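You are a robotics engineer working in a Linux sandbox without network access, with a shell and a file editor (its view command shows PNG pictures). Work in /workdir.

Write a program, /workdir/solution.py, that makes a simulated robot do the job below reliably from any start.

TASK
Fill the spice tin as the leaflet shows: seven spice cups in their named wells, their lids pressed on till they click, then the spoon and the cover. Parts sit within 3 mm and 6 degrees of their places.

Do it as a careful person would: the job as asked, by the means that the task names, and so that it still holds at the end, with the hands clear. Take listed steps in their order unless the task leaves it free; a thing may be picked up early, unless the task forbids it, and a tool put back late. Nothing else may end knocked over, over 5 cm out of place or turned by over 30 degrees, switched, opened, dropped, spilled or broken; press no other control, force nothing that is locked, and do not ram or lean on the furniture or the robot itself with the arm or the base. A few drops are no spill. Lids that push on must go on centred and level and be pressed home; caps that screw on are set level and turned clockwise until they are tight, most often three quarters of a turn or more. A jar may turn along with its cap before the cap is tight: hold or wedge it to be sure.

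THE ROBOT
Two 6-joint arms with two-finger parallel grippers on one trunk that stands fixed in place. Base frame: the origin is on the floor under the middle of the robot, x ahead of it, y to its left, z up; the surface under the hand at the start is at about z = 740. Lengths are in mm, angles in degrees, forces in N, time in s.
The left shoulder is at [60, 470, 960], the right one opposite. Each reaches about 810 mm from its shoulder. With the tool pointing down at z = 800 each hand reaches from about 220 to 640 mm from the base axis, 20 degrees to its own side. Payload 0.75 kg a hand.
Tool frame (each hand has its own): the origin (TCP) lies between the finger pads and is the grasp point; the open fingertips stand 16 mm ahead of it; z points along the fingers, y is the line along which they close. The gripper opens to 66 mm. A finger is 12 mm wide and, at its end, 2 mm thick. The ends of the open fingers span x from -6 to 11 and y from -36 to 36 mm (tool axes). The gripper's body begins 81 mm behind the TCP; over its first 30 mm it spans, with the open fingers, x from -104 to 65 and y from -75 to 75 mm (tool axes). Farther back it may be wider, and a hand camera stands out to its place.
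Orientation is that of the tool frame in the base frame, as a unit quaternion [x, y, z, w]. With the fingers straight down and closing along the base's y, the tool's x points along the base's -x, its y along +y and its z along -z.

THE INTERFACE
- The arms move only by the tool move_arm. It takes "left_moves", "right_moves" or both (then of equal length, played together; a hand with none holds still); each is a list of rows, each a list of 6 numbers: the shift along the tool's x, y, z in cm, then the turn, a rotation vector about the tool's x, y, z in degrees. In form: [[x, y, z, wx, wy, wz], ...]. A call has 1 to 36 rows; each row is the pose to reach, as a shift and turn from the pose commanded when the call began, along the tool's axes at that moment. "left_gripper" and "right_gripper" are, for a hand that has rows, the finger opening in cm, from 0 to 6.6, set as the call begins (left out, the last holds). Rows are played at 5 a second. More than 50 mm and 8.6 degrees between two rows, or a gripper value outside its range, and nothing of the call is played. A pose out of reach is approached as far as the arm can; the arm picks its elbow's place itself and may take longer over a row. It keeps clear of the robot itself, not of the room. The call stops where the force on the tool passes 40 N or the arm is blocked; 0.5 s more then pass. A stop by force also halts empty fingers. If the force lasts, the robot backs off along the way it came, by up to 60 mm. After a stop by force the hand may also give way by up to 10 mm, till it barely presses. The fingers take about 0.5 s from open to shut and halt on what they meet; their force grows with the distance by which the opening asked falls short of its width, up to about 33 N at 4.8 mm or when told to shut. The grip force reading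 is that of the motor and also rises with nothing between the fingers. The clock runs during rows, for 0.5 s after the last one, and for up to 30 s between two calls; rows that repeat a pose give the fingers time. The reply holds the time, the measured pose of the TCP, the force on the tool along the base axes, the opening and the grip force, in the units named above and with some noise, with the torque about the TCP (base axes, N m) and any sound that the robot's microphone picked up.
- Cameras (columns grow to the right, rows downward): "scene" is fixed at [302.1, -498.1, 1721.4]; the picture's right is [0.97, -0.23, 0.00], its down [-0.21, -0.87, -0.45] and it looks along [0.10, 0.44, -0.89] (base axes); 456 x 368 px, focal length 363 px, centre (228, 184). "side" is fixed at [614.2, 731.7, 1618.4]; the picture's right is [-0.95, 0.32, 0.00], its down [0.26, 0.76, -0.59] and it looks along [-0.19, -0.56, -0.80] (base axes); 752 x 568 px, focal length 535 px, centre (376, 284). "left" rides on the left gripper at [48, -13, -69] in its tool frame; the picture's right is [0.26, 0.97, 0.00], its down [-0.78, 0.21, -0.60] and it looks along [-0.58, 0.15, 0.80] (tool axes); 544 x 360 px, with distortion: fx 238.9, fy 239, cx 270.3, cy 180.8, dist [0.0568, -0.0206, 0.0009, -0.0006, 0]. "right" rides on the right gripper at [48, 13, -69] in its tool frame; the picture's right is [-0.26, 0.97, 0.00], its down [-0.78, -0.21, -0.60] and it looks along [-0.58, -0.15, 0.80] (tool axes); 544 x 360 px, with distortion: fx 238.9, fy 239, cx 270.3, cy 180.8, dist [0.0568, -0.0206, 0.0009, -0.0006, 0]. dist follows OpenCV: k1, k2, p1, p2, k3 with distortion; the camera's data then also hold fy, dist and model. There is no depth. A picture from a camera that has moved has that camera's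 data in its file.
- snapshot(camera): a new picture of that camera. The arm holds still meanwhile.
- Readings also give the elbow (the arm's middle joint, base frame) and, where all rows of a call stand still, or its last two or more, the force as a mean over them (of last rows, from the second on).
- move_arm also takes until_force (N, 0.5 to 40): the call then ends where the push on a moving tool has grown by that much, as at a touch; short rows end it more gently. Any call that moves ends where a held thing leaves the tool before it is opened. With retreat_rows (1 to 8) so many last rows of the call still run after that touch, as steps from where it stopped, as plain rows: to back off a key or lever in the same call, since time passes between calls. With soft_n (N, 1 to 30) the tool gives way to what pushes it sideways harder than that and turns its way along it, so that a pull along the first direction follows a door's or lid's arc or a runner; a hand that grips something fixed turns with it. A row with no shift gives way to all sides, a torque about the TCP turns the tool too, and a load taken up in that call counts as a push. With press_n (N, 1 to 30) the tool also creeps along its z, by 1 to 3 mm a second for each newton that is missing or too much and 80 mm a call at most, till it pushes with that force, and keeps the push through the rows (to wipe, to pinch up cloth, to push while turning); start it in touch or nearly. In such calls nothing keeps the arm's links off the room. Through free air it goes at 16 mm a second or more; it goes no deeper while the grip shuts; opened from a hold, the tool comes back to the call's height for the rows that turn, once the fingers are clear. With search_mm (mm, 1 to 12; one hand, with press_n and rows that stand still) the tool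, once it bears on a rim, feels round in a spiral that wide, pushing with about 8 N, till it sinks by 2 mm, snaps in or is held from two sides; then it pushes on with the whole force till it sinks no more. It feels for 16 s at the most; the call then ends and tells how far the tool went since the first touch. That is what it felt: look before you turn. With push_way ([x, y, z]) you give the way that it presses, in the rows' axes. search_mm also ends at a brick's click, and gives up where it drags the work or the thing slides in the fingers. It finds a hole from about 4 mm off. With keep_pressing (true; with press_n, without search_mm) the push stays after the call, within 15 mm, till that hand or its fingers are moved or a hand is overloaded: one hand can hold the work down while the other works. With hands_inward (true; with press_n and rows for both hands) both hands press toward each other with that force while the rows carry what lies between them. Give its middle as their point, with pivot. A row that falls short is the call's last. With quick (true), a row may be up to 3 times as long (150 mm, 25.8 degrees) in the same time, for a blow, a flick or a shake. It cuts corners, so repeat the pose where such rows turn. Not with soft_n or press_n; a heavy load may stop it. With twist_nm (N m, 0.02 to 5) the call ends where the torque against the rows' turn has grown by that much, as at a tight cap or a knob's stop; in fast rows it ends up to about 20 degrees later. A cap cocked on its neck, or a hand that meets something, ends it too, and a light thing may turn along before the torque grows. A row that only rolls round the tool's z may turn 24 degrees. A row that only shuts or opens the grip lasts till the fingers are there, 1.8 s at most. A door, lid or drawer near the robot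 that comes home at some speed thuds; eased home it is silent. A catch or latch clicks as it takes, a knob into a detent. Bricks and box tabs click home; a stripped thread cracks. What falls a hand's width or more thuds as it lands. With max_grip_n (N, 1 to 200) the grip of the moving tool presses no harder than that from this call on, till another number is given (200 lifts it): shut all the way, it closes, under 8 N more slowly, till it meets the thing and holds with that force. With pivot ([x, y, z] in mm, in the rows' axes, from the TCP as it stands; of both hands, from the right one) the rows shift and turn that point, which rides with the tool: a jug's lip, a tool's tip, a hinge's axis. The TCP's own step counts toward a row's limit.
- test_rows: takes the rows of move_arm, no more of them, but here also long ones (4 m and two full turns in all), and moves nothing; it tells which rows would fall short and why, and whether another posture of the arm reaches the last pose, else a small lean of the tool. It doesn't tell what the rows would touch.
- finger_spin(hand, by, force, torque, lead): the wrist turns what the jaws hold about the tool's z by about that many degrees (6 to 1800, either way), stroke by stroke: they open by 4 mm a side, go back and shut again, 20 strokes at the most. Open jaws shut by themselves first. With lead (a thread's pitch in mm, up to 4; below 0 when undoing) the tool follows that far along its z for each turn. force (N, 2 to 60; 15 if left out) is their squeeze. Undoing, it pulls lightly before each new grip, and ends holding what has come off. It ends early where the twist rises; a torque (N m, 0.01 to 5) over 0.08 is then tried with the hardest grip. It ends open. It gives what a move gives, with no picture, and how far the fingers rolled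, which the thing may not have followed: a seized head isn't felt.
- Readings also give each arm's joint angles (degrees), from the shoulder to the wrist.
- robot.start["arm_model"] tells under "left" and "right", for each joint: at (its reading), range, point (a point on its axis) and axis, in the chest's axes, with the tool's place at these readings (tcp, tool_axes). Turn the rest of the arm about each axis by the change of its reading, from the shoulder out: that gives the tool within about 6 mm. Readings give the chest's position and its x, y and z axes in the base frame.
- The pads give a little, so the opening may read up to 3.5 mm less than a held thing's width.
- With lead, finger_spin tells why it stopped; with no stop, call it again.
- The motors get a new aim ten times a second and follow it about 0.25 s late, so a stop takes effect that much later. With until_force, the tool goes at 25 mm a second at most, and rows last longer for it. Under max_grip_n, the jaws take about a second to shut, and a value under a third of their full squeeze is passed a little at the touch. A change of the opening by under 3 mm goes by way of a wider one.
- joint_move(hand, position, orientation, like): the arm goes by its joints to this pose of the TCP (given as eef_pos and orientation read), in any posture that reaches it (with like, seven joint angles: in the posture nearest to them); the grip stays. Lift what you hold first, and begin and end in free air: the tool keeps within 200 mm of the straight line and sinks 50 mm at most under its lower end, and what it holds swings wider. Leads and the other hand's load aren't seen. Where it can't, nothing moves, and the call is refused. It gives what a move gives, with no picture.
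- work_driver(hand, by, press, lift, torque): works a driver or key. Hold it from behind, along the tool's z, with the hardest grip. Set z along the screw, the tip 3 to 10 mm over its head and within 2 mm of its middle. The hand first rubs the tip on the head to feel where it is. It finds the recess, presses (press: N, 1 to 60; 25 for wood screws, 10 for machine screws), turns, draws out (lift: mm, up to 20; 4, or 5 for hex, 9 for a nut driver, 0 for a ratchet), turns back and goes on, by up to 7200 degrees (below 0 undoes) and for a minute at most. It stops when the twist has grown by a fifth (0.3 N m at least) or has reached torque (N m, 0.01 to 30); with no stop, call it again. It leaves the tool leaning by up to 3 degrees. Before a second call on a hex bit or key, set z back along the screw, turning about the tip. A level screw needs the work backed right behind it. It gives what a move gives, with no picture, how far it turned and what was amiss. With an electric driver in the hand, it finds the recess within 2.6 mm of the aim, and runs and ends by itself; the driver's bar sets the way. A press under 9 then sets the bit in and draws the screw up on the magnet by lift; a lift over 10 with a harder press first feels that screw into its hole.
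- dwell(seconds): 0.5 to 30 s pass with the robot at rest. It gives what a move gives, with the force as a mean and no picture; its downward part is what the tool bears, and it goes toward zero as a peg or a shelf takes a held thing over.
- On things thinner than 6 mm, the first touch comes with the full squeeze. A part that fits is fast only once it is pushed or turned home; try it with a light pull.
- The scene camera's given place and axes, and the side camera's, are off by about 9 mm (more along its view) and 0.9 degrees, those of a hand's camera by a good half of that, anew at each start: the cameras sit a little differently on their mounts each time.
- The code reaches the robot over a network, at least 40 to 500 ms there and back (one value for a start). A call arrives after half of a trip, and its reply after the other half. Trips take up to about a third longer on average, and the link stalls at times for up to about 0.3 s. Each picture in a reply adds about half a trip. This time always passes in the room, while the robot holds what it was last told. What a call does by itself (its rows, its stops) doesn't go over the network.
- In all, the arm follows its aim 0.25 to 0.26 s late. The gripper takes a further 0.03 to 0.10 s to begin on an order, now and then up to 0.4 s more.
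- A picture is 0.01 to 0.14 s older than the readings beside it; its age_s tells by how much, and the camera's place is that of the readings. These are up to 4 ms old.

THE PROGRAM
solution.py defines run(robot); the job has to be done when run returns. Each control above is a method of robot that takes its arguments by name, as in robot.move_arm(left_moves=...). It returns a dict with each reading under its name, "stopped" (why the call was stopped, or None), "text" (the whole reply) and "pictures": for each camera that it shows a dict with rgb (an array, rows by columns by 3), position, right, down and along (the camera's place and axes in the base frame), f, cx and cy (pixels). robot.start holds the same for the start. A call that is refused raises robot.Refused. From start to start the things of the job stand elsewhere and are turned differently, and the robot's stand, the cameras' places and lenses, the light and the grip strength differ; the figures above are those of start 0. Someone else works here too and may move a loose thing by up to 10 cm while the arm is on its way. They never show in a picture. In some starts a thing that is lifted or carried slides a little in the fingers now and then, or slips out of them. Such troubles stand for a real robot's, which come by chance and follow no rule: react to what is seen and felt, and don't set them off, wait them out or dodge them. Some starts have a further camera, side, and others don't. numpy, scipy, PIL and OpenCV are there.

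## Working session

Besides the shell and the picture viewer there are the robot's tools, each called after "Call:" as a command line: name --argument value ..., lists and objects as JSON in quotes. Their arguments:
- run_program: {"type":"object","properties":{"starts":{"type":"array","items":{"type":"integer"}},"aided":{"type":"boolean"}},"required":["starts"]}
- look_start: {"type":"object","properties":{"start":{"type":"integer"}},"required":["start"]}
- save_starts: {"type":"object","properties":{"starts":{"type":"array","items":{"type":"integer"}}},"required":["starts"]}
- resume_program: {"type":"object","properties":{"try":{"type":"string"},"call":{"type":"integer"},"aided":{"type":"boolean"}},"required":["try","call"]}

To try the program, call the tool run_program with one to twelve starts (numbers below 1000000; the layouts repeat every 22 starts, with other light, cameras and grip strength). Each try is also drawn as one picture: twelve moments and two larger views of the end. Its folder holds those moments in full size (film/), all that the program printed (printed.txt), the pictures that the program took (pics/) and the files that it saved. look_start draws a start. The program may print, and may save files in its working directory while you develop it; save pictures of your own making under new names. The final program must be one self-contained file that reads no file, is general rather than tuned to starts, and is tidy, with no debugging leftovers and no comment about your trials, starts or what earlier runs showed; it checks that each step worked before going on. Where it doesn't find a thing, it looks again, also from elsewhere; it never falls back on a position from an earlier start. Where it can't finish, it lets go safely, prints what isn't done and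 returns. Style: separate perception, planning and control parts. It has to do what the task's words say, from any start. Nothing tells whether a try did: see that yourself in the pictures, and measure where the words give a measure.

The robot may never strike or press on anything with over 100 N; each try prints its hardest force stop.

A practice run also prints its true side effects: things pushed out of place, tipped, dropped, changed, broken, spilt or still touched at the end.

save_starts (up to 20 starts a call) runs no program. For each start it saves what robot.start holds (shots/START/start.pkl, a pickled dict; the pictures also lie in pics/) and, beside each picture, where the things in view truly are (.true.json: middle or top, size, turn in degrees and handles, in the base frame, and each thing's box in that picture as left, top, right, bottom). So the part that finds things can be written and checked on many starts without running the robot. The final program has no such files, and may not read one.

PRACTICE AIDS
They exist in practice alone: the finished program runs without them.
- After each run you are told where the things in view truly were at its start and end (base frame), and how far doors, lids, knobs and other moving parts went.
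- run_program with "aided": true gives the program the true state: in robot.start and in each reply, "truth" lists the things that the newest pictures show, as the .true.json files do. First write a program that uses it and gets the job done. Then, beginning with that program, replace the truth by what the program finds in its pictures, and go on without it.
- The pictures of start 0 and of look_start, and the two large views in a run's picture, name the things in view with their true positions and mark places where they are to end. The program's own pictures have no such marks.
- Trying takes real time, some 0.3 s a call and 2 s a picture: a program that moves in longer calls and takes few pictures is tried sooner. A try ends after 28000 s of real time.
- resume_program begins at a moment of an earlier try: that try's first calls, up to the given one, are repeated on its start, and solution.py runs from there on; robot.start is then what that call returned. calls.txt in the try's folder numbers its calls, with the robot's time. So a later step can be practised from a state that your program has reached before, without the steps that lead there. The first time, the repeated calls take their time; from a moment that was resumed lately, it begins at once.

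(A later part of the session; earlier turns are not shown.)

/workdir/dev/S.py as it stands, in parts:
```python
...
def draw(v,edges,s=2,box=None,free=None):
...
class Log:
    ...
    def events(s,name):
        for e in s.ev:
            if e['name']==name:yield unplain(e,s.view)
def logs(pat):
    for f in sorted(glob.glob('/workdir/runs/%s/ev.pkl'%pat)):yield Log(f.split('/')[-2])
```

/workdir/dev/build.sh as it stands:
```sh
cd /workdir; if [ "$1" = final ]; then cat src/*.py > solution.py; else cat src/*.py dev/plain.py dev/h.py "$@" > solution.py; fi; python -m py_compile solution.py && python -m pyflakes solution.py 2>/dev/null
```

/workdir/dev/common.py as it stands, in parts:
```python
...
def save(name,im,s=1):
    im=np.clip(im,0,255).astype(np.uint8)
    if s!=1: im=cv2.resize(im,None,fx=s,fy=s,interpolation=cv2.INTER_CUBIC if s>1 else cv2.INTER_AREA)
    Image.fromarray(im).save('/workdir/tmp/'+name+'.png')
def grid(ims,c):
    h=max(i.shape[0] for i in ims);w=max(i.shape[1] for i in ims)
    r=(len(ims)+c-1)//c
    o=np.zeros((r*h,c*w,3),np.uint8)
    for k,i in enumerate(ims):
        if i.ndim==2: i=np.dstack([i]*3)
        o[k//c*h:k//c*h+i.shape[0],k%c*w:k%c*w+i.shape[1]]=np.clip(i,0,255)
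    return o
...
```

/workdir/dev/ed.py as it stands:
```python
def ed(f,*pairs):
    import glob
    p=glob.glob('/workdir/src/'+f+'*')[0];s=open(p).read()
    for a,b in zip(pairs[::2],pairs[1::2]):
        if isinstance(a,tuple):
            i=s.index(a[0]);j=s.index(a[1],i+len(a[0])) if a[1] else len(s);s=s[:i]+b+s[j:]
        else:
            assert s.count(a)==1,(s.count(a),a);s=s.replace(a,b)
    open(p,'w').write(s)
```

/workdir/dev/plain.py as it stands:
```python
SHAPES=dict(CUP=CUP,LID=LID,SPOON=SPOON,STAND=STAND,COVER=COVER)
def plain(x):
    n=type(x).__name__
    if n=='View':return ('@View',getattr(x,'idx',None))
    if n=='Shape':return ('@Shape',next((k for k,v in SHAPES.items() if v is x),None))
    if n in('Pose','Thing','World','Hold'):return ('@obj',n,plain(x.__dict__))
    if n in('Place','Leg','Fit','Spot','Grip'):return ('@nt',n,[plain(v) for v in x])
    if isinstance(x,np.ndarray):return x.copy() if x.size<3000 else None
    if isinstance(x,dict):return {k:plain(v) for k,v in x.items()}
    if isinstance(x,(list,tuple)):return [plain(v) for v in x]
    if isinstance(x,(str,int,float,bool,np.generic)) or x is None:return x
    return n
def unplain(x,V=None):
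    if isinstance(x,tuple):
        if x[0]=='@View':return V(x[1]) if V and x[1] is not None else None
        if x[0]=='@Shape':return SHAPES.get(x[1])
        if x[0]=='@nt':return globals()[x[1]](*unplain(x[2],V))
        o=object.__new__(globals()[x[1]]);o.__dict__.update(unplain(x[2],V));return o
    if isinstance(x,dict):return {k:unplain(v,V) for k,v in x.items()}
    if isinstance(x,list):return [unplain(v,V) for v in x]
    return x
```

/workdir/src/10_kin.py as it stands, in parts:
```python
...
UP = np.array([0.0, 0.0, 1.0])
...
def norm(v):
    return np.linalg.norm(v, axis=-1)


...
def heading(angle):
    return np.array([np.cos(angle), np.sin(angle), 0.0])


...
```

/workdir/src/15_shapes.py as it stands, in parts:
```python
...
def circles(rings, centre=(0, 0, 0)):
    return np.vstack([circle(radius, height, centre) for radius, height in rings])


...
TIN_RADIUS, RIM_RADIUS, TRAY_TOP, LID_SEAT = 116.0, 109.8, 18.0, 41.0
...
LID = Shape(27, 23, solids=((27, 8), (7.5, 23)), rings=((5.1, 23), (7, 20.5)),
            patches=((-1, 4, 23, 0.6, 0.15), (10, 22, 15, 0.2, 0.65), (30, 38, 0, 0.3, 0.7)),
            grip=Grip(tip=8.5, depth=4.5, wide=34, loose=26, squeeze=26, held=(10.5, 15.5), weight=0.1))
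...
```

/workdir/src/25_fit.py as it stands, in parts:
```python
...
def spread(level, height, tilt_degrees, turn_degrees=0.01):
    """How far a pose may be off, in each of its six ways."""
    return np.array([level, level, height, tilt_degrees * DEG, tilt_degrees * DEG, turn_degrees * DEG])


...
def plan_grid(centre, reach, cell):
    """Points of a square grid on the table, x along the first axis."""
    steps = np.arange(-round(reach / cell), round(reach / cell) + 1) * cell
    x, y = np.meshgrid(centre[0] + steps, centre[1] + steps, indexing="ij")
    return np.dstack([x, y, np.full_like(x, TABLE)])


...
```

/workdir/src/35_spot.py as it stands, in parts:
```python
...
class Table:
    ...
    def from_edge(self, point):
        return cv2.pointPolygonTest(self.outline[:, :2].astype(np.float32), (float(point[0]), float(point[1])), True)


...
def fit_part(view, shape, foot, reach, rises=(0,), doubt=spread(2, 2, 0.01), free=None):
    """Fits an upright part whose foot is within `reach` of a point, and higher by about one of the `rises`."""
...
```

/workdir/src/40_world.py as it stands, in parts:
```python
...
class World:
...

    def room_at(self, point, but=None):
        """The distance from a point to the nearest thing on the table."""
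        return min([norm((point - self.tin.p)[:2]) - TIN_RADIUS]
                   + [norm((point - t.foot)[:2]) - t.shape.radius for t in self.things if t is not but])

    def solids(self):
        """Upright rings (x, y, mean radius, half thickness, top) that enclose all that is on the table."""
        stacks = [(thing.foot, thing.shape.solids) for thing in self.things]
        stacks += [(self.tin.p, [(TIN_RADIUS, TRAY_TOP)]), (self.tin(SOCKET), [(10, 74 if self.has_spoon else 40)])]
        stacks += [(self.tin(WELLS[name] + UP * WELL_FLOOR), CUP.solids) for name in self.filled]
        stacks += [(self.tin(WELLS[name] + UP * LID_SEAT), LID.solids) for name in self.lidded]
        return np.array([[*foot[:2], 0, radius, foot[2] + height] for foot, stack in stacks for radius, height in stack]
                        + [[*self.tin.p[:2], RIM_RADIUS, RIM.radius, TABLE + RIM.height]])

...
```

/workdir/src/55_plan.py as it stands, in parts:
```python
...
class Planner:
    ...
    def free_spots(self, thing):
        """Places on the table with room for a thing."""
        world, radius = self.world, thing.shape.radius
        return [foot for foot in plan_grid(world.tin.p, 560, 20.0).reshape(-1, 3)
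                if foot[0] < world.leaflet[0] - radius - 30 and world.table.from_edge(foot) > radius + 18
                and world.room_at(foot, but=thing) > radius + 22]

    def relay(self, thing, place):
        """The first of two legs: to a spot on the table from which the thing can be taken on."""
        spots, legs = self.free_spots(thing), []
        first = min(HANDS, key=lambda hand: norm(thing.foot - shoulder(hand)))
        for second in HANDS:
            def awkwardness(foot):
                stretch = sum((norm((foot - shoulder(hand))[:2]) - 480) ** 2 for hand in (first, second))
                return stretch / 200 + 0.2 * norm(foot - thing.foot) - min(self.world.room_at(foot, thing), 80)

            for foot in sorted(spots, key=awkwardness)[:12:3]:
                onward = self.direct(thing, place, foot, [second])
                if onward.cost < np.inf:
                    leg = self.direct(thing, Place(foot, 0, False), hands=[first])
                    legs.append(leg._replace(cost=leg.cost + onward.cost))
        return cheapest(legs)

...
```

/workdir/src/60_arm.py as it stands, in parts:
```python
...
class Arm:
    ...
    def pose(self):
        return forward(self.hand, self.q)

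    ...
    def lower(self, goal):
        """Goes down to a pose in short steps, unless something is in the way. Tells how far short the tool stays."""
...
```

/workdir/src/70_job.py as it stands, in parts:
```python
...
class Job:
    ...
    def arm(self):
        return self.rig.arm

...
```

```bash
cd /workdir/dev && python - <<'E'
from ed import ed
ed('40',("    def room_at(","    def solids("),
'''    def room_at(self, points, but=None):
        """The distance from a point, or from each of many, to the nearest thing on the table."""
        discs = [(self.tin.p, TIN_RADIUS)] + [(t.foot, t.shape.radius) for t in self.things if t is not but]
        return np.min([norm((points - foot)[..., :2]) - radius for foot, radius in discs], axis=0)

''')
ed('55',("        return [foot for foot in plan_grid(world.tin.p, 560","    def relay("),
'''        spots = plan_grid(world.tin.p, 560, 20.0).reshape(-1, 3)
        spots = spots[(spots[:, 0] < world.leaflet[0] - radius - 30) & (world.room_at(spots, but=thing) > radius + 22)]
        return [foot for foot in spots if world.table.from_edge(foot) > radius + 18]

''')
E
python t12.py 9, ; sh build.sh
```

```text
9 152 L3 L9 L8 L6 L6 L4 L4 | L4 L4 L4 L5 L9 R13> L7 | L5(28,31,51) TOWl[-55.  59.](c6,l14,85s) TOWl[-57. -76.](c8,l6,62s) R8(50,41,12)
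```

Call:
run_program --starts '[2,5,8,9,10,18]' --aided true

```text
start 2: the program ran to its end; ended at 902 s after 479 calls; force stops 0; side effects: none; picture: runs/017_start2/film.png
truly, at the start (base frame, mm): spice tin middle [556.0, 8.0, 760.0], turned 91.0 degrees; garam masala cup middle [751.0, 461.0, 761.0], turned 133.0 degrees; turmeric cup middle [412.0, 377.0, 761.0], turned 20.0 degrees; chilli cup middle [343.0, 265.0, 761.0], turned -7.0 degrees; cardamom cup middle [479.0, 487.0, 761.0], turned -72.0 degrees; mustard cup middle [392.0, 523.0, 761.0], turned 80.0 degrees; coriander cup middle [702.0, 353.0, 761.0], turned -172.0 degrees; mace cup middle [302.0, 380.0, 761.0], turned 145.0 degrees; spice spoon middle [399.0, -149.0, 774.0], turned -84.0 degrees; tin cover middle [583.0, -338.0, 787.0], turned -3.0 degrees; cup lid middle [296.0, 118.0, 751.0], turned -175.0 degrees; cup lid middle [314.0, 41.0, 751.0], turned 179.0 degrees; cup lid middle [383.0, 154.0, 751.0], turned 162.0 degrees; cup lid middle [341.0, -42.0, 751.0], turned -51.0 degrees; cup lid middle [370.0, -269.0, 751.0], turned -80.0 degrees; cup lid middle [373.0, -356.0, 751.0], turned -110.0 degrees
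truly, at the end (base frame, mm): spice tin middle [525.0, -67.0, 760.0], turned 90.0 degrees; garam masala cup middle [525.0, -67.0, 765.0], turned 84.0 degrees; turmeric cup middle [526.0, 1.0, 765.0], turned 52.0 degrees; chilli cup middle [468.0, -33.0, 765.0], turned 37.0 degrees; cardamom cup middle [467.0, -101.0, 765.0], turned -82.0 degrees; mustard cup middle [525.0, -135.0, 765.0], turned 7.0 degrees; coriander cup middle [584.0, -100.0, 765.0], turned 103.0 degrees; mace cup middle [585.0, -33.0, 765.0], turned 175.0 degrees; spice spoon middle [614.0, -68.0, 786.0], turned -90.0 degrees; tin cover middle [526.0, -66.0, 801.0], turned 10.0 degrees; cup lid middle [585.0, -33.0, 793.0], turned -104.0 degrees; cup lid middle [468.0, -33.0, 793.0], turned -132.0 degrees; cup lid middle [526.0, 1.0, 793.0], turned -151.0 degrees; cup lid middle [467.0, -101.0, 793.0], turned -93.0 degrees; cup lid middle [584.0, -100.0, 793.0], turned -117.0 degrees; cup lid middle [525.0, -135.0, 793.0], turned -146.0 degrees
The tin is filled and covered.

start 5: the program ran to its end; ended at 828 s after 469 calls; force stops 0; side effects: none; picture: runs/017_start5/film.png
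truly, at the start (base frame, mm): spice tin middle [571.0, 12.0, 760.0], turned -178.0 degrees; garam masala cup middle [707.0, 450.0, 761.0], turned -18.0 degrees; turmeric cup middle [397.0, 486.0, 761.0], turned 107.0 degrees; chilli cup middle [397.0, 114.0, 761.0], turned 178.0 degrees; cardamom cup middle [617.0, 447.0, 761.0], turned 26.0 degrees; mustard cup middle [416.0, 275.0, 761.0], turned 8.0 degrees; coriander cup middle [309.0, 230.0, 761.0], turned -151.0 degrees; mace cup middle [504.0, 380.0, 761.0], turned -48.0 degrees; spice spoon middle [433.0, -193.0, 774.0], turned -92.0 degrees; tin cover middle [604.0, -309.0, 787.0], turned -88.0 degrees; cup lid middle [406.0, 372.0, 751.0], turned 59.0 degrees; cup lid middle [380.0, 2.0, 751.0], turned 81.0 degrees; cup lid middle [355.0, -89.0, 751.0], turned -15.0 degrees; cup lid middle [315.0, -187.0, 751.0], turned -23.0 degrees; cup lid middle [324.0, -470.0, 751.0], turned 124.0 degrees; cup lid middle [367.0, -362.0, 751.0], turned -141.0 degrees
truly, at the end (base frame, mm): spice tin middle [484.0, -25.0, 760.0], turned -174.0 degrees; garam masala cup middle [485.0, -25.0, 765.0], turned -47.0 degrees; turmeric cup middle [417.0, -32.0, 765.0], turned 123.0 degrees; chilli cup middle [457.0, -87.0, 765.0], turned 163.0 degrees; cardamom cup middle [525.0, -79.0, 765.0], turned -28.0 degrees; mustard cup middle [552.0, -17.0, 765.0], turned -54.0 degrees; coriander cup middle [512.0, 37.0, 765.0], turned -75.0 degrees; mace cup middle [444.0, 30.0, 765.0], turned -56.0 degrees; spice spoon middle [475.0, 63.0, 786.0], turned 7.0 degrees; tin cover middle [483.0, -24.0, 801.0], turned -70.0 degrees; cup lid middle [552.0, -17.0, 793.0], turned 87.0 degrees; cup lid middle [444.0, 30.0, 793.0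], turned 107.0 degrees; cup lid middle [512.0, 37.0, 793.0], turned 10.0 degrees; cup lid middle [457.0, -87.0, 793.0], turned -81.0 degrees; cup lid middle [485.0, -25.0, 793.0], turned 104.0 degrees; cup lid middle [525.0, -79.0, 793.0], turned -176.0 degrees
The tin is filled and covered.

start 8: the program ran to its end; ended at 801 s after 483 calls; force stops 0; side effects: none; picture: runs/017_start8/film.png
truly, at the start (base frame, mm): spice tin middle [579.0, 106.0, 760.0], turned -92.0 degrees; garam masala cup middle [687.0, 379.0, 761.0], turned -156.0 degrees; turmeric cup middle [436.0, 328.0, 761.0], turned -107.0 degrees; chilli cup middle [641.0, 292.0, 761.0], turned -11.0 degrees; cardamom cup middle [588.0, 609.0, 761.0], turned 115.0 degrees; mustard cup middle [374.0, 518.0, 761.0], turned 34.0 degrees; coriander cup middle [325.0, 322.0, 761.0], turned -53.0 degrees; mace cup middle [482.0, 435.0, 761.0], turned -138.0 degrees; spice spoon middle [438.0, -79.0, 774.0], turned -74.0 degrees; tin cover middle [571.0, -323.0, 787.0], turned -68.0 degrees; cup lid middle [327.0, 217.0, 751.0], turned -79.0 degrees; cup lid middle [353.0, 99.0, 751.0], turned -51.0 degrees; cup lid middle [348.0, -35.0, 751.0], turned -79.0 degrees; cup lid middle [543.0, -68.0, 751.0], turned -56.0 degrees; cup lid middle [339.0, -245.0, 751.0], turned -72.0 degrees; cup lid middle [358.0, -341.0, 751.0], turned 158.0 degrees
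truly, at the end (base frame, mm): spice tin middle [567.0, 70.0, 760.0], turned -93.0 degrees; garam masala cup middle [568.0, 70.0, 765.0], turned 175.0 degrees; turmeric cup middle [563.0, 3.0, 765.0], turned -86.0 degrees; chilli cup middle [624.0, 32.0, 765.0], turned -7.0 degrees; cardamom cup middle [629.0, 100.0, 765.0], turned 81.0 degrees; mustard cup middle [572.0, 138.0, 765.0], turned 19.0 degrees; coriander cup middle [510.0, 107.0, 765.0], turned -15.0 degrees; mace cup middle [506.0, 39.0, 765.0], turned -126.0 degrees; spice spoon middle [478.0, 77.0, 786.0], turned -96.0 degrees; tin cover middle [568.0, 70.0, 801.0], turned -73.0 degrees; cup lid middle [568.0, 70.0, 793.0], turned -19.0 degrees; cup lid middle [572.0, 138.0, 793.0], turned 4.0 degrees; cup lid middle [510.0, 107.0, 793.0], turned -56.0 degrees; cup lid middle [629.0, 100.0, 793.0], turned 45.0 degrees; cup lid middle [563.0, 3.0, 793.0], turned -109.0 degrees; cup lid middle [506.0, 39.0, 793.0], turned 130.0 degrees
The tin is filled and covered.

start 9: the program ran to its end; ended at 1016 s after 599 calls; force stops 0; side effects: none; picture: runs/017_start9/film.png
truly, at the start (base frame, mm): spice tin middle [608.0, 149.0, 760.0], turned -87.0 degrees; garam masala cup middle [408.0, 272.0, 761.0], turned -105.0 degrees; turmeric cup middle [515.0, 648.0, 761.0], turned -120.0 degrees; chilli cup middle [442.0, 352.0, 761.0], turned -106.0 degrees; cardamom cup middle [750.0, 434.0, 761.0], turned -8.0 degrees; mustard cup middle [398.0, 549.0, 761.0], turned -123.0 degrees; coriander cup middle [677.0, 347.0, 761.0], turned 107.0 degrees; mace cup middle [487.0, 514.0, 761.0], turned 165.0 degrees; spice spoon middle [488.0, -20.0, 774.0], turned -90.0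 degrees; tin cover middle [623.0, -181.0, 787.0], turned -83.0 degrees; cup lid middle [660.0, 513.0, 751.0], turned 152.0 degrees; cup lid middle [408.0, 134.0, 751.0], turned 161.0 degrees; cup lid middle [409.0, 35.0, 751.0], turned -101.0 degrees; cup lid middle [414.0, -45.0, 751.0], turned -85.0 degrees; cup lid middle [415.0, -147.0, 751.0], turned -108.0 degrees; cup lid middle [411.0, -241.0, 751.0], turned -126.0 degrees
truly, at the end (base frame, mm): spice tin middle [495.0, 123.0, 760.0], turned -88.0 degrees; garam masala cup middle [496.0, 123.0, 765.0], turned -58.0 degrees; turmeric cup middle [498.0, 54.0, 765.0], turned -136.0 degrees; chilli cup middle [556.0, 90.0, 765.0], turned -77.0 degrees; cardamom cup middle [554.0, 158.0, 765.0], turned -49.0 degrees; mustard cup middle [494.0, 190.0, 765.0], turned -144.0 degrees; coriander cup middle [436.0, 155.0, 765.0], turned 74.0 degrees; mace cup middle [438.0, 87.0, 765.0], turned 158.0 degrees; spice spoon middle [407.0, 120.0, 786.0], turned -88.0 degrees; tin cover middle [496.0, 124.0, 801.0], turned -81.0 degrees; cup lid middle [438.0, 87.0, 793.0], turned 116.0 degrees; cup lid middle [436.0, 155.0, 793.0], turned -176.0 degrees; cup lid middle [494.0, 190.0, 793.0], turned -65.0 degrees; cup lid middle [496.0, 123.0, 793.0], turned -55.0 degrees; cup lid middle [554.0, 158.0, 793.0], turned -81.0 degrees; cup lid middle [556.0, 90.0, 793.0], turned -92.0 degrees
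Setback: the lid is not where it was.
Setback: the lid is not where it was.
Setback: the lid is not where it was.
Setback: the lid is not where it was.
Setback: the lid is not where it was.
Setback: the lid is not where it was.
Setback: the lid is not where it was.
Setback: the lid is not where it was.
Setback: the lid is not where it was.
Setback: the lid is not where it was.
Setback: the lid is not where it was.
Setback: the lid is not where it was.
Setback: the lid is not where it was.
Setback: the lid is not where it was.
Setback: the lid is not where it was.
The tin is filled and covered.

start 10: the program ran to its end; ended at 781 s after 446 calls; force stops 0; side effects: none; picture: runs/017_start10/film.png
truly, at the start (base frame, mm): spice tin middle [500.0, -36.0, 760.0], turned 177.0 degrees; garam masala cup middle [274.0, 458.0, 761.0], turned 82.0 degrees; turmeric cup middle [443.0, 447.0, 761.0], turned 20.0 degrees; chilli cup middle [311.0, 156.0, 761.0], turned -6.0 degrees; cardamom cup middle [709.0, 337.0, 761.0], turned -97.0 degrees; mustard cup middle [244.0, 296.0, 761.0], turned 107.0 degrees; coriander cup middle [493.0, 166.0, 761.0], turned -61.0 degrees; mace cup middle [352.0, 363.0, 761.0], turned 42.0 degrees; spice spoon middle [405.0, -203.0, 774.0], turned -97.0 degrees; tin cover middle [526.0, -427.0, 787.0], turned 17.0 degrees; cup lid middle [324.0, -266.0, 751.0], turned -130.0 degrees; cup lid middle [251.0, 23.0, 751.0], turned 169.0 degrees; cup lid middle [294.0, -128.0, 751.0], turned 85.0 degrees; cup lid middle [324.0, -357.0, 751.0], turned 26.0 degrees; cup lid middle [232.0, -288.0, 751.0], turned 158.0 degrees; cup lid middle [228.0, -398.0, 751.0], turned -60.0 degrees
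truly, at the end (base frame, mm): spice tin middle [503.0, -40.0, 760.0], turned 178.0 degrees; garam masala cup middle [504.0, -40.0, 765.0], turned 140.0 degrees; turmeric cup middle [435.0, -37.0, 765.0], turned 25.0 degrees; chilli cup middle [467.0, -97.0, 765.0], turned -11.0 degrees; cardamom cup middle [535.0, -101.0, 765.0], turned 170.0 degrees; mustard cup middle [571.0, -42.0, 765.0], turned 146.0 degrees; coriander cup middle [540.0, 17.0, 765.0], turned -28.0 degrees; mace cup middle [472.0, 19.0, 765.0], turned 45.0 degrees; spice spoon middle [506.0, 48.0, 786.0], turned 179.0 degrees; tin cover middle [504.0, -39.0, 801.0], turned 26.0 degrees; cup lid middle [504.0, -40.0, 793.0], turned -159.0 degrees; cup lid middle [540.0, 17.0, 793.0], turned -131.0 degrees; cup lid middle [435.0, -37.0, 793.0], turned 43.0 degrees; cup lid middle [467.0, -97.0, 793.0], turned -9.0 degrees; cup lid middle [472.0, 19.0, 793.0], turned 72.0 degrees; cup lid middle [571.0, -42.0, 793.0], turned -153.0 degrees
The tin is filled and covered.

start 18: the program ran to its end; ended at 746 s after 439 calls; force stops 0; side effects: none; picture: runs/017_start18/film.png
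truly, at the start (base frame, mm): spice tin middle [577.0, 47.0, 760.0], turned -94.0 degrees; garam masala cup middle [444.0, 341.0, 761.0], turned 2.0 degrees; turmeric cup middle [609.0, 442.0, 761.0], turned -149.0 degrees; chilli cup middle [403.0, 158.0, 761.0], turned 78.0 degrees; cardamom cup middle [340.0, 247.0, 761.0], turned 171.0 degrees; mustard cup middle [355.0, 424.0, 761.0], turned -7.0 degrees; coriander cup middle [437.0, 427.0, 761.0], turned -73.0 degrees; mace cup middle [518.0, 408.0, 761.0], turned 10.0 degrees; spice spoon middle [419.0, -116.0, 774.0], turned -85.0 degrees; tin cover middle [538.0, -280.0, 787.0], turned -97.0 degrees; cup lid middle [323.0, 138.0, 751.0], turned 91.0 degrees; cup lid middle [373.0, 36.0, 751.0], turned -129.0 degrees; cup lid middle [342.0, -70.0, 751.0], turned -7.0 degrees; cup lid middle [343.0, -154.0, 751.0], turned 18.0 degrees; cup lid middle [360.0, -230.0, 751.0], turned -90.0 degrees; cup lid middle [354.0, -329.0, 751.0], turned 78.0 degrees
truly, at the end (base frame, mm): spice tin middle [564.0, 45.0, 760.0], turned -97.0 degrees; garam masala cup middle [564.0, 44.0, 765.0], turned 44.0 degrees; turmeric cup middle [555.0, -23.0, 765.0], turned -147.0 degrees; chilli cup middle [618.0, 4.0, 765.0], turned 49.0 degrees; cardamom cup middle [626.0, 71.0, 765.0], turned -112.0 degrees; mustard cup middle [573.0, 111.0, 765.0], turned -9.0 degrees; coriander cup middle [510.0, 87.0, 765.0], turned -36.0 degrees; mace cup middle [502.0, 19.0, 765.0], turned -5.0 degrees; spice spoon middle [475.0, 56.0, 786.0], turned -97.0 degrees; tin cover middle [564.0, 45.0, 801.0], turned -109.0 degrees; cup lid middle [564.0, 44.0, 793.0], turned 144.0 degrees; cup lid middle [510.0, 87.0, 793.0], turned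 -97.0 degrees; cup lid middle [573.0, 111.0, 793.0], turned 17.0 degrees; cup lid middle [626.0, 71.0, 793.0], turned 47.0 degrees; cup lid middle [618.0, 4.0, 793.0], turned -105.0 degrees; cup lid middle [555.0, -23.0, 793.0], turned 35.0 degrees
Setback: the fingers met something on their way down.
The tin is filled and covered.
```

```bash
cd /workdir; grep -n -B1 "!! grasp" runs/017_start9/trace.txt | grep fit_part | cut -c1-150 | head -5;  grep -n -m1 -B7 "!! grasp" runs/017_start9/trace.txt | cut -c1-170; grep -n -B8 -A22 -m1 "met something" runs/017_start18/trace.txt | cut -c1-170; grep -h -A1 "drag" runs/017*/trace.txt | cut -c1-150
```

```text
233- 379  212    fit_part v57 LID [413.2 130.5 740. ] 5 -> fit([417. 132. 740.] t0.0 s0.02/1.00)
430- 616  364    fit_part v88 LID [ 534.  -369.9  740. ] 5 -> fit([ 534.1 -370.6  740.1] t0.0 s0.48/1.00)
439- 626  371    fit_part v90 LID [ 534.  -369.9  740. ] 5 -> fit([ 534.  -370.5  740.1] t0.0 s0.45/1.00)
448- 635  378    fit_part v92 LID [ 534.  -370.6  740. ] 5 -> fit([ 534.2 -370.5  740.1] t0.0 s0.50/1.00)
457- 645  385    fit_part v94 LID [ 534.  -369.9  740. ] 5 -> fit([ 534.1 -370.4  740.1] t0.0 s0.41/1.00)
227- 372  208  BRING lid[412.5 129.8 740. ]
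228- 372  208   CLOSE_IN lid[412.5 129.8 740. ] leg(left c4 l22 h-104>-67 tin)
229- 376  210    look v56 left [413.6 136.5 868.8] w 65.9 cup lid [408.0, 134.0, 751.0] tilt 0
230- 376  210   = True
231- 376  210   GRASP lid[413.2 130.5 740. ] leg(left c4 l22 h-104>-67 tin)
232- 379  212    look v57 left [414.8 136.9 795.3] w 34.0 cup lid [451.0, 177.0, 751.0] tilt 0
233- 379  212    fit_part v57 LID [413.2 130.5 740. ] 5 -> fit([417. 132. 740.] t0.0 s0.02/1.00)
234: 379  212    !! grasp Setback('the lid is not where it was')
122- 249  126   CLOSE_IN chilli[406.7 153.4 740. ] leg(right c15 l43 h79>52 tin)
123- 261  129    look v39 right [401.6 147.9 864.8] w 65.9 chilli cup [403.0, 158.0, 761.0] tilt 0
124- 261  129   = True
125- 261  129   GRASP chilli[406.1 152.1 740. ] leg(right c15 l43 h79>52 tin)
126- 263  131    look v40 right [403.4 143.6 811.5] w 65.9 chilli cup [403.0, 158.0, 761.0] tilt 0
127- 263  131    fit_part v40 CUP [406.1 152.1 740. ] 5 -> fit([406.  151.9 740.4] t0.0 s0.72/1.00)
128- 265  132    settle [404.4 143.8 800.7] 1.50 -> None [403.7 143.9 800.5] F [ -8.4 -10.5   3.9] w 65.9
129- 266  133    lower [404.4 143.8 779.7] -> 13.82 [405.5 145.7 793.6] F [-0.1  0.3  3.3] w 65.9
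130: 266  133    !! grasp Setback('the fingers met something on their way down')
131- 266  133   RECOVER 
132- 268  135    set_fingers 66 -> None [405.5 145.2 793.5] F [ 2.3  0.9 -1.5] w 65.9
133- 271  136   CLOSE_IN chilli[406.  151.9 740. ] leg(right c15 l43 h79>52 tin)
134- 272  138    look v41 right [404.7 143.3 865.3] w 65.9 chilli cup [403.0, 158.0, 761.0] tilt 0
135- 272  138   = True
136- 272  138   GRASP chilli[406.  151.9 740. ] leg(right c15 l43 h79>52 tin)
137- 275  140    look v42 right [403.8 142.9 810.5] w 65.9 chilli cup [403.0, 158.0, 761.0] tilt 0
138- 275  140    fit_part v42 CUP [406.  151.9 740. ] 5 -> fit([406.  151.9 740.5] t0.0 s0.75/1.00)
139- 276  141    settle [404.4 143.7 800.7] 1.50 -> None [404.6 144.4 801.3] F [-5.6 -9.1  2.4] w 65.9
140- 279  143    lower [404.4 143.7 779.7] -> -0.76 [404.1 144.3 779. ] F [ -8.5 -12.3   3.8] w 65.9
141- 282  145    set_fingers 0 24 -> None [403.7 143.8 779.1] F [-4.7 -6.   0. ] w 52.3
142- 282  145   = [-20.4  -0.   34.4]
143- 282  145   PUT 
144- 286  147    look v43 right [610.6  -7.2 835.8] w 52.3 chilli cup [614.0, 7.0, 819.0] tilt 0
145- 286  147    fit_part v43 CUP [615.7  -0.6 796.8] 6 -> fit([615.   -1.9 797.8] t0.9 s0.60/0.71)
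146- 286  147    fit_held v43 CUP [-20.4  -0.   34.4] -> [-20.7   0.1  32.8]
147- 286  147    track_tin v43 [562.9  42.4 740. ] -> fit([562.3  41.1 739.8] t0.2 s0.87/0.43)
148- 289  149    settle [611.3  -7.  799.5] 1 [-20.7   0.1  32.8] -> None [610.5  -6.6 799.9] F [-0.3 -0.2 -4.8] w 52.3
149- 291  150    lower [611.3  -7.  780.5] -> 13.08 [612.2  -5.2 793.6] F [-6.1 -3.5  3.7] w 52.3
150- 292  151    press 3 -> None [610.9  -8.3 784.6] F [-9.  -5.6  3. ] w 52.3
151- 293  152    lower [611.3  -7.  780.5] -> 1.92 [611.6  -7.  782.4] F [-3.5 -2.7  2.6] w 52.3
152- 295  154    set_fingers 59 -> None [611.   -7.  780.9] F [12.6  8.9 -3.2] w 59.3
 243  121    drag [-19.1   5.8   0. ] -> None [460.6  85.3 776.3] F [1.2 0.1 0.4] w 2.0
 245  123    set_fingers 16 -> None [461.5  84.6 776.5] F [-0.2 -0.1 -1.1] w 16.0
--
 792  419    drag [-36.3 -71.3   0. ] -> None [ 468.8 -168.2  774.8] F [4.8 5.6 1. ] w 2.3
 794  421    set_fingers 16 -> None [ 468.9 -169.2  775.6] F [-2.8 -2.9 -1.7] w 16.5
--
 397  214    drag [-33.5  10.2   0. ] -> None [438.4  57.4 779.8] F [ 5.3 -1.2  1.7] w 1.9
 399  216    set_fingers 16 -> None [438.1  57.4 779.9] F [-4.9  4.8 -0.6] w 15.9
--
 736  417    drag [-58.5 -54.6   0. ] -> None [404.1 -99.6 780. ] F [-3.6 -4.7  0.3] w 1.9
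 739  419    set_fingers 16 -> None [404.5 -99.8 780.2] F [-1.4 -3.2 -2. ] w 15.9
--
 740  452    drag [-15.9 -31.2   0. ] -> None [507.7 -28.  779. ] F [-4.3  7.9 -0.4] w 1.6
 742  454    set_fingers 16 -> None [507.5 -28.  779.1] F [-2.8  4.7 -1.2] w 15.7
--
 911  543    drag [-71.3  36.3   0. ] -> None [474.7 262.9 779.3] F [ 7.9 -3.6  0.3] w 1.7
 913  545    set_fingers 16 -> None [474.8 262.9 779.9] F [-3.4  2.1 -0.2] w 15.8
--
 949  566    drag [-39.1 -51.9   0. ] -> None [440.5  25.  776.1] F [ 3.2 -7.1 -6. ] w 2.7
 951  568    set_fingers 16 -> None [440.7  25.  776.2] F [ 0.6 -1.5 -1.2] w 16.5
```

```bash
cd /workdir/dev && python - <<'E'
from S import *
ims=[]
for n,ids in (('017_start9',(88,90,94)),('017_start18',(40,42,43))):
    L=Log(n)
    for e in L.events('fit_part'):
        if e['pic'] in ids:
            v,sh=e['args'][:2];f=e['out'];ims.append(draw(v,f.pose(circles(sh.rings)),4 if sh is LID else 2,(f.pose(UP*sh.height),60 if sh is LID else 120)))
save('a',grid(ims,3))
for L in list(logs('016*'))+list(logs('017*')):
    o={}
    for i,e in enumerate(L.ev):
        if e['name']=='grasp':
            f=unplain(next(x for x in L.ev[i:] if x['name']=='fit_part'));o.setdefault(plain(f['args'][1])[1],[]).append(int(100*f['out'].support))
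    print(L.name,{k:sorted(v)[:3] for k,v in o.items()})
E
```

```text
016_start1 {'CUP': [82, 88, 93], 'LID': [89, 89, 89], 'SPOON': [100], 'COVER': [89]}
016_start10 {'CUP': [88, 89, 90], 'LID': [73, 80, 83], 'SPOON': [100]}
016_start2 {'CUP': [80, 84, 84], 'LID': [85, 92, 92], 'SPOON': [100]}
016_start3 {'CUP': [78, 92, 92], 'LID': [82, 85, 85], 'SPOON': [100], 'COVER': [89]}
016_start4 {'CUP': [76, 78, 81], 'LID': [60, 73, 87], 'SPOON': [100], 'COVER': [97]}
016_start5 {'CUP': [65, 74, 74], 'LID': [85, 85, 89], 'SPOON': [100], 'COVER': [85]}
016_start6 {'CUP': [58, 68, 73], 'LID': [60, 76, 94], 'SPOON': [100], 'COVER': [88]}
016_start8 {'CUP': [74, 82, 89], 'LID': [80, 83, 85], 'SPOON': [100]}
017_start10 {'CUP': [88, 89, 92], 'LID': [78, 82, 82], 'SPOON': [100], 'COVER': [88]}
017_start18 {'CUP': [68, 72, 74], 'LID': [82, 92, 94], 'SPOON': [100], 'COVER': [88]}
017_start2 {'CUP': [81, 82, 84], 'LID': [83, 87, 89], 'SPOON': [100], 'COVER': [86]}
017_start5 {'CUP': [68, 76, 80], 'LID': [83, 85, 92], 'SPOON': [100], 'COVER': [86]}
017_start8 {'CUP': [76, 84, 94], 'LID': [78, 80, 85], 'SPOON': [100], 'COVER': [99]}
017_start9 {'CUP': [73, 77, 78], 'LID': [1, 41, 42], 'SPOON': [100], 'COVER': [92]}
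```

View /workdir/tmp/a.png

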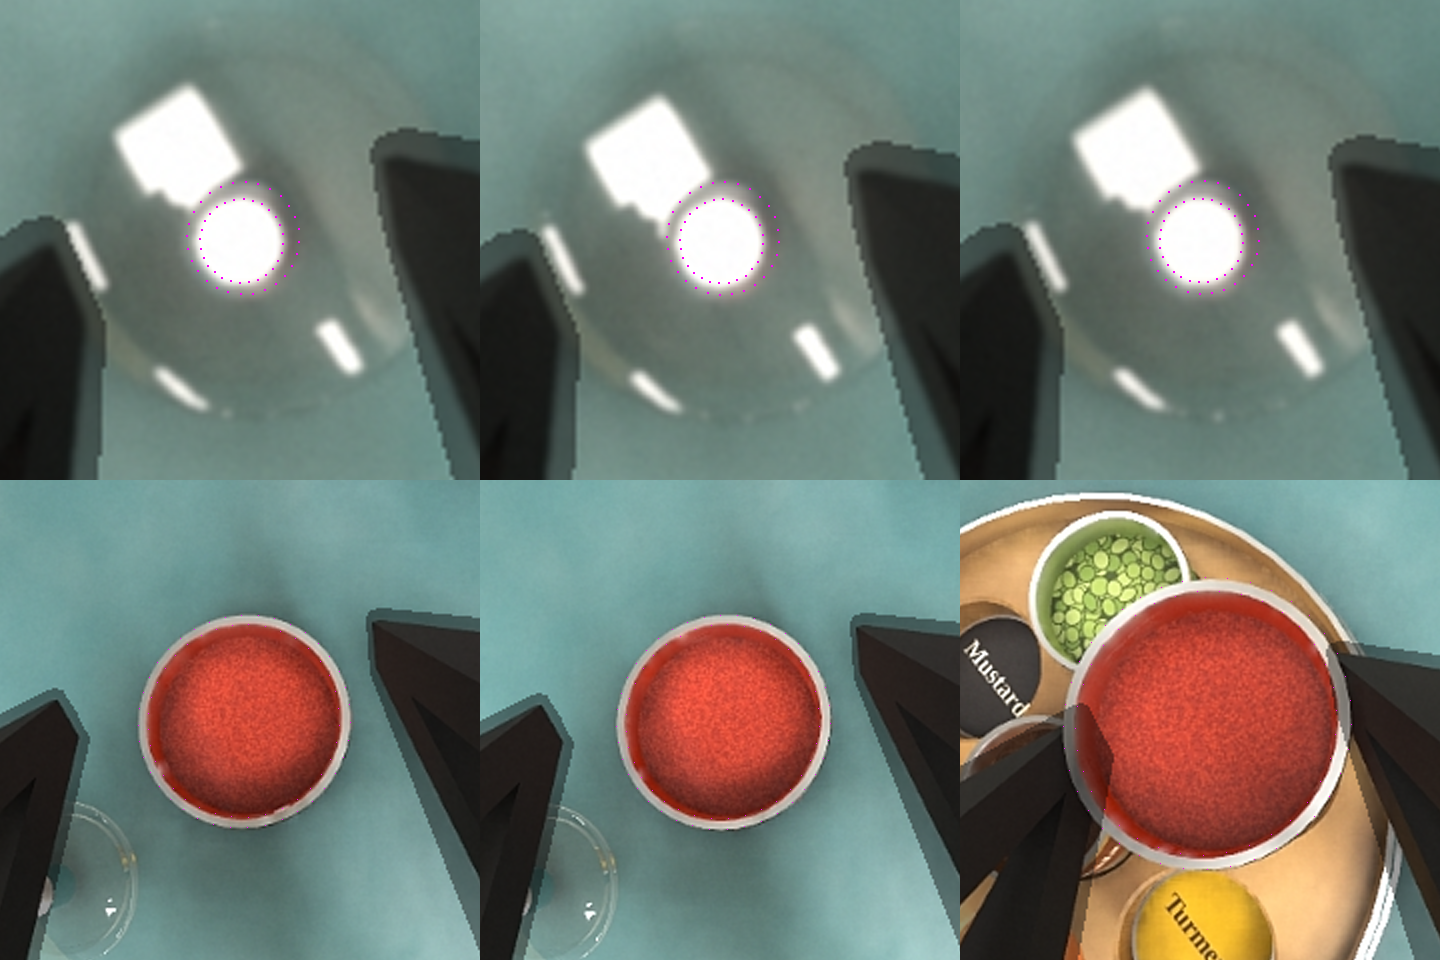

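```bash
cd /workdir/dev && python - <<'E'
from ed import ed
ed('70','''thing.foot, 5, doubt=spread(3, 1, 0.01))
        if fit.support < 0.55:''','''thing.foot, 8, doubt=spread(3, 1, 0.01))
        if fit.support < 0.33:''',
"if arm.lower(pose) > 4:","if arm.lower(pose, slack=5.5) > 5:")
ed('60',"def lower(self, goal):","def lower(self, goal, slack=3):","> left + 3:","> left + slack:")
E
python - <<'E'
from S import *
for L in list(logs('016*'))+list(logs('017*')):
    o=[];bad=[]
    for i,e in enumerate(L.ev):
        if e['name']=='grasp':
            f=unplain(next(x for x in L.ev[i:] if x['name']=='fit_part'),L.view);v,sh,foot=f['args'][:3]
            g=fit_part(v,sh,foot,8,doubt=spread(3,1,.01));o.append(norm(g.pose.p-f['out'].pose.p))
            g=fit_part(v,sh,foot+heading(i)*np.random.uniform(12,40),8,doubt=spread(3,1,.01))
            if norm(g.pose.p-f['out'].pose.p)>1.5:bad.append((round(float(g.support),2),plain(sh)[1]))
    print(L.name,np.sort(o)[-2:],sorted(bad)[-3:])
E
python -m cProfile -s cumtime t12.py 9, | head -22 | cut -c1-150; sh build.sh
```

```text
016_start1 [0. 0.] [(0.41, 'SPOON'), (0.57, 'LID'), (0.71, 'LID')]
016_start10 [0. 0.] [(0.3, 'CUP'), (0.32, 'CUP'), (0.32, 'LID')]
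016_start2 [0. 0.] [(0.36, 'CUP'), (0.41, 'CUP'), (0.41, 'CUP')]
016_start3 [0. 0.] [(0.33, 'LID'), (0.37, 'CUP'), (0.46, 'LID')]
016_start4 [0. 0.] [(0.5, 'LID'), (0.53, 'LID'), (0.56, 'SPOON')]
016_start5 [0. 0.] [(0.39, 'CUP'), (0.45, 'CUP'), (0.45, 'CUP')]
016_start6 [0. 0.] [(0.23, 'LID'), (0.24, 'CUP'), (0.34, 'LID')]
016_start8 [0. 0.] [(0.44, 'CUP'), (0.45, 'CUP'), (0.46, 'LID')]
017_start10 [0. 0.] [(0.33, 'CUP'), (0.34, 'LID'), (0.42, 'LID')]
017_start18 [0. 0.] [(0.41, 'CUP'), (0.43, 'CUP'), (0.45, 'LID')]
017_start2 [0. 0.] [(0.3, 'LID'), (0.38, 'LID'), (0.67, 'SPOON')]
017_start5 [0. 0.] [(0.31, 'CUP'), (0.32, 'LID'), (0.33, 'LID')]
017_start8 [0. 0.] [(0.42, 'CUP'), (0.45, 'LID'), (0.62, 'LID')]
017_start9 [0. 0.] [(0.33, 'LID'), (0.35, 'LID'), (0.37, 'LID')]
9 226 L3 L9 L8 L6 L6 L4 L4 | L4 L4 L4 L5 L9 R13> L7 | L5(28,31,51) TOWl[-55.  59.](c6,l14,127s) TOWl[-57. -76.](c8,l6,90s) R8(50,41,12)
         190603502 function calls (190577254 primitive calls) in 226.785 seconds

   Ordered by: cumulative time

   ncalls  tottime  percall  cumtime  percall filename:lineno(function)
    553/1    0.006    0.000  226.850  226.850 {built-in method builtins.exec}
        1    0.002    0.002  226.849  226.849 t12.py:1(<module>)
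       15    0.005    0.000  222.719   14.848 t12.py:15(bring)
        2    0.025    0.012  218.533  109.266 55_plan.py:153(towing)
   847765    7.021    0.000  193.418    0.000 55_plan.py:75(stance_cost)
     4820    0.802    0.000  187.214    0.039 55_plan.py:102(direct)
      423    0.004    0.000  186.483    0.441 55_plan.py:143(route)
      405    0.020    0.000  183.252    0.452 55_plan.py:127(relay)
      405    0.102    0.000  182.606    0.451 55_plan.py:166(helps)
   414178   11.506    0.000   73.313    0.000 55_plan.py:63(clearance)
  1617657   26.105    0.000   62.881    0.000 10_kin.py:121(inverse)
   827842   20.828    0.000   55.810    0.000 55_plan.py:65(beside)
   789520    5.066    0.000   49.915    0.000 55_plan.py:23(grip_pose)
   789520    6.921    0.000   44.421    0.000 10_kin.py:105(tool_axes)
  2689162    1.901    0.000   44.210    0.000 10_kin.py:40(norm)
  2689162   10.549    0.000   42.009    0.000 _linalg.py:2623(norm)
```

```bash
cd /workdir/dev && python - <<'E'
from S import *
for L in list(logs('016*'))+list(logs('017*')):
    o=[];bad=[]
    for i,e in enumerate(L.ev):
        if e['name']=='grasp':
            f=unplain(next(x for x in L.ev[i:] if x['name']=='fit_part'),L.view);v,sh,foot=f['args'][:3]
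            g=fit_part(v,sh,foot,40,doubt=spread(3,1,.01));o.append((round(float(norm(g.pose.p-f['out'].pose.p)),1),plain(sh)[1],v.idx))
            p=foot+heading(i)*np.random.uniform(12,70);g=fit_part(v,sh,p,40,doubt=spread(3,1,.01))
            if norm(g.pose.p-p)<8:bad.append((round(float(g.support),2),plain(sh)[1]))
    print(L.name,sorted(o)[-2:],sorted(bad)[-3:])
E
```

```text
016_start1 [(0.0, 'LID', 81), (0.0, 'SPOON', 86)] []
016_start10 [(0.0, 'LID', 93), (0.0, 'SPOON', 98)] []
016_start2 [(0.0, 'LID', 87), (0.0, 'SPOON', 98)] []
016_start3 [(0.0, 'LID', 81), (0.0, 'SPOON', 86)] []
016_start4 [(0.0, 'LID', 99), (0.0, 'SPOON', 104)] []
016_start5 [(0.0, 'LID', 96), (0.0, 'SPOON', 111)] [(0.22, 'CUP')]
016_start6 [(0.0, 'LID', 93), (0.0, 'SPOON', 98)] []
016_start8 [(0.0, 'LID', 87), (0.0, 'SPOON', 92)] []
017_start10 [(0.0, 'LID', 87), (0.0, 'SPOON', 92)] []
017_start18 [(0.0, 'LID', 86), (0.0, 'SPOON', 91)] []
017_start2 [(0.0, 'LID', 87), (0.0, 'SPOON', 94)] []
017_start5 [(0.0, 'LID', 86), (0.0, 'SPOON', 93)] []
017_start8 [(0.0, 'LID', 88), (0.0, 'SPOON', 93)] []
017_start9 [(0.0, 'SPOON', 124), (36.2, 'LID', 57)] [(0.18, 'LID')]
```

```bash
cd /workdir/dev && python - <<'E'
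from ed import ed
ed('70','''thing.foot, 8, doubt=spread(3, 1, 0.01))
        if fit.support < 0.33:''','''thing.foot, 40, doubt=spread(3, 1, 0.01))
        if fit.support < 0.3 or norm(fit.pose.p - thing.foot) > 8:''')
E
sh build.sh
```

```text
(no output)
```

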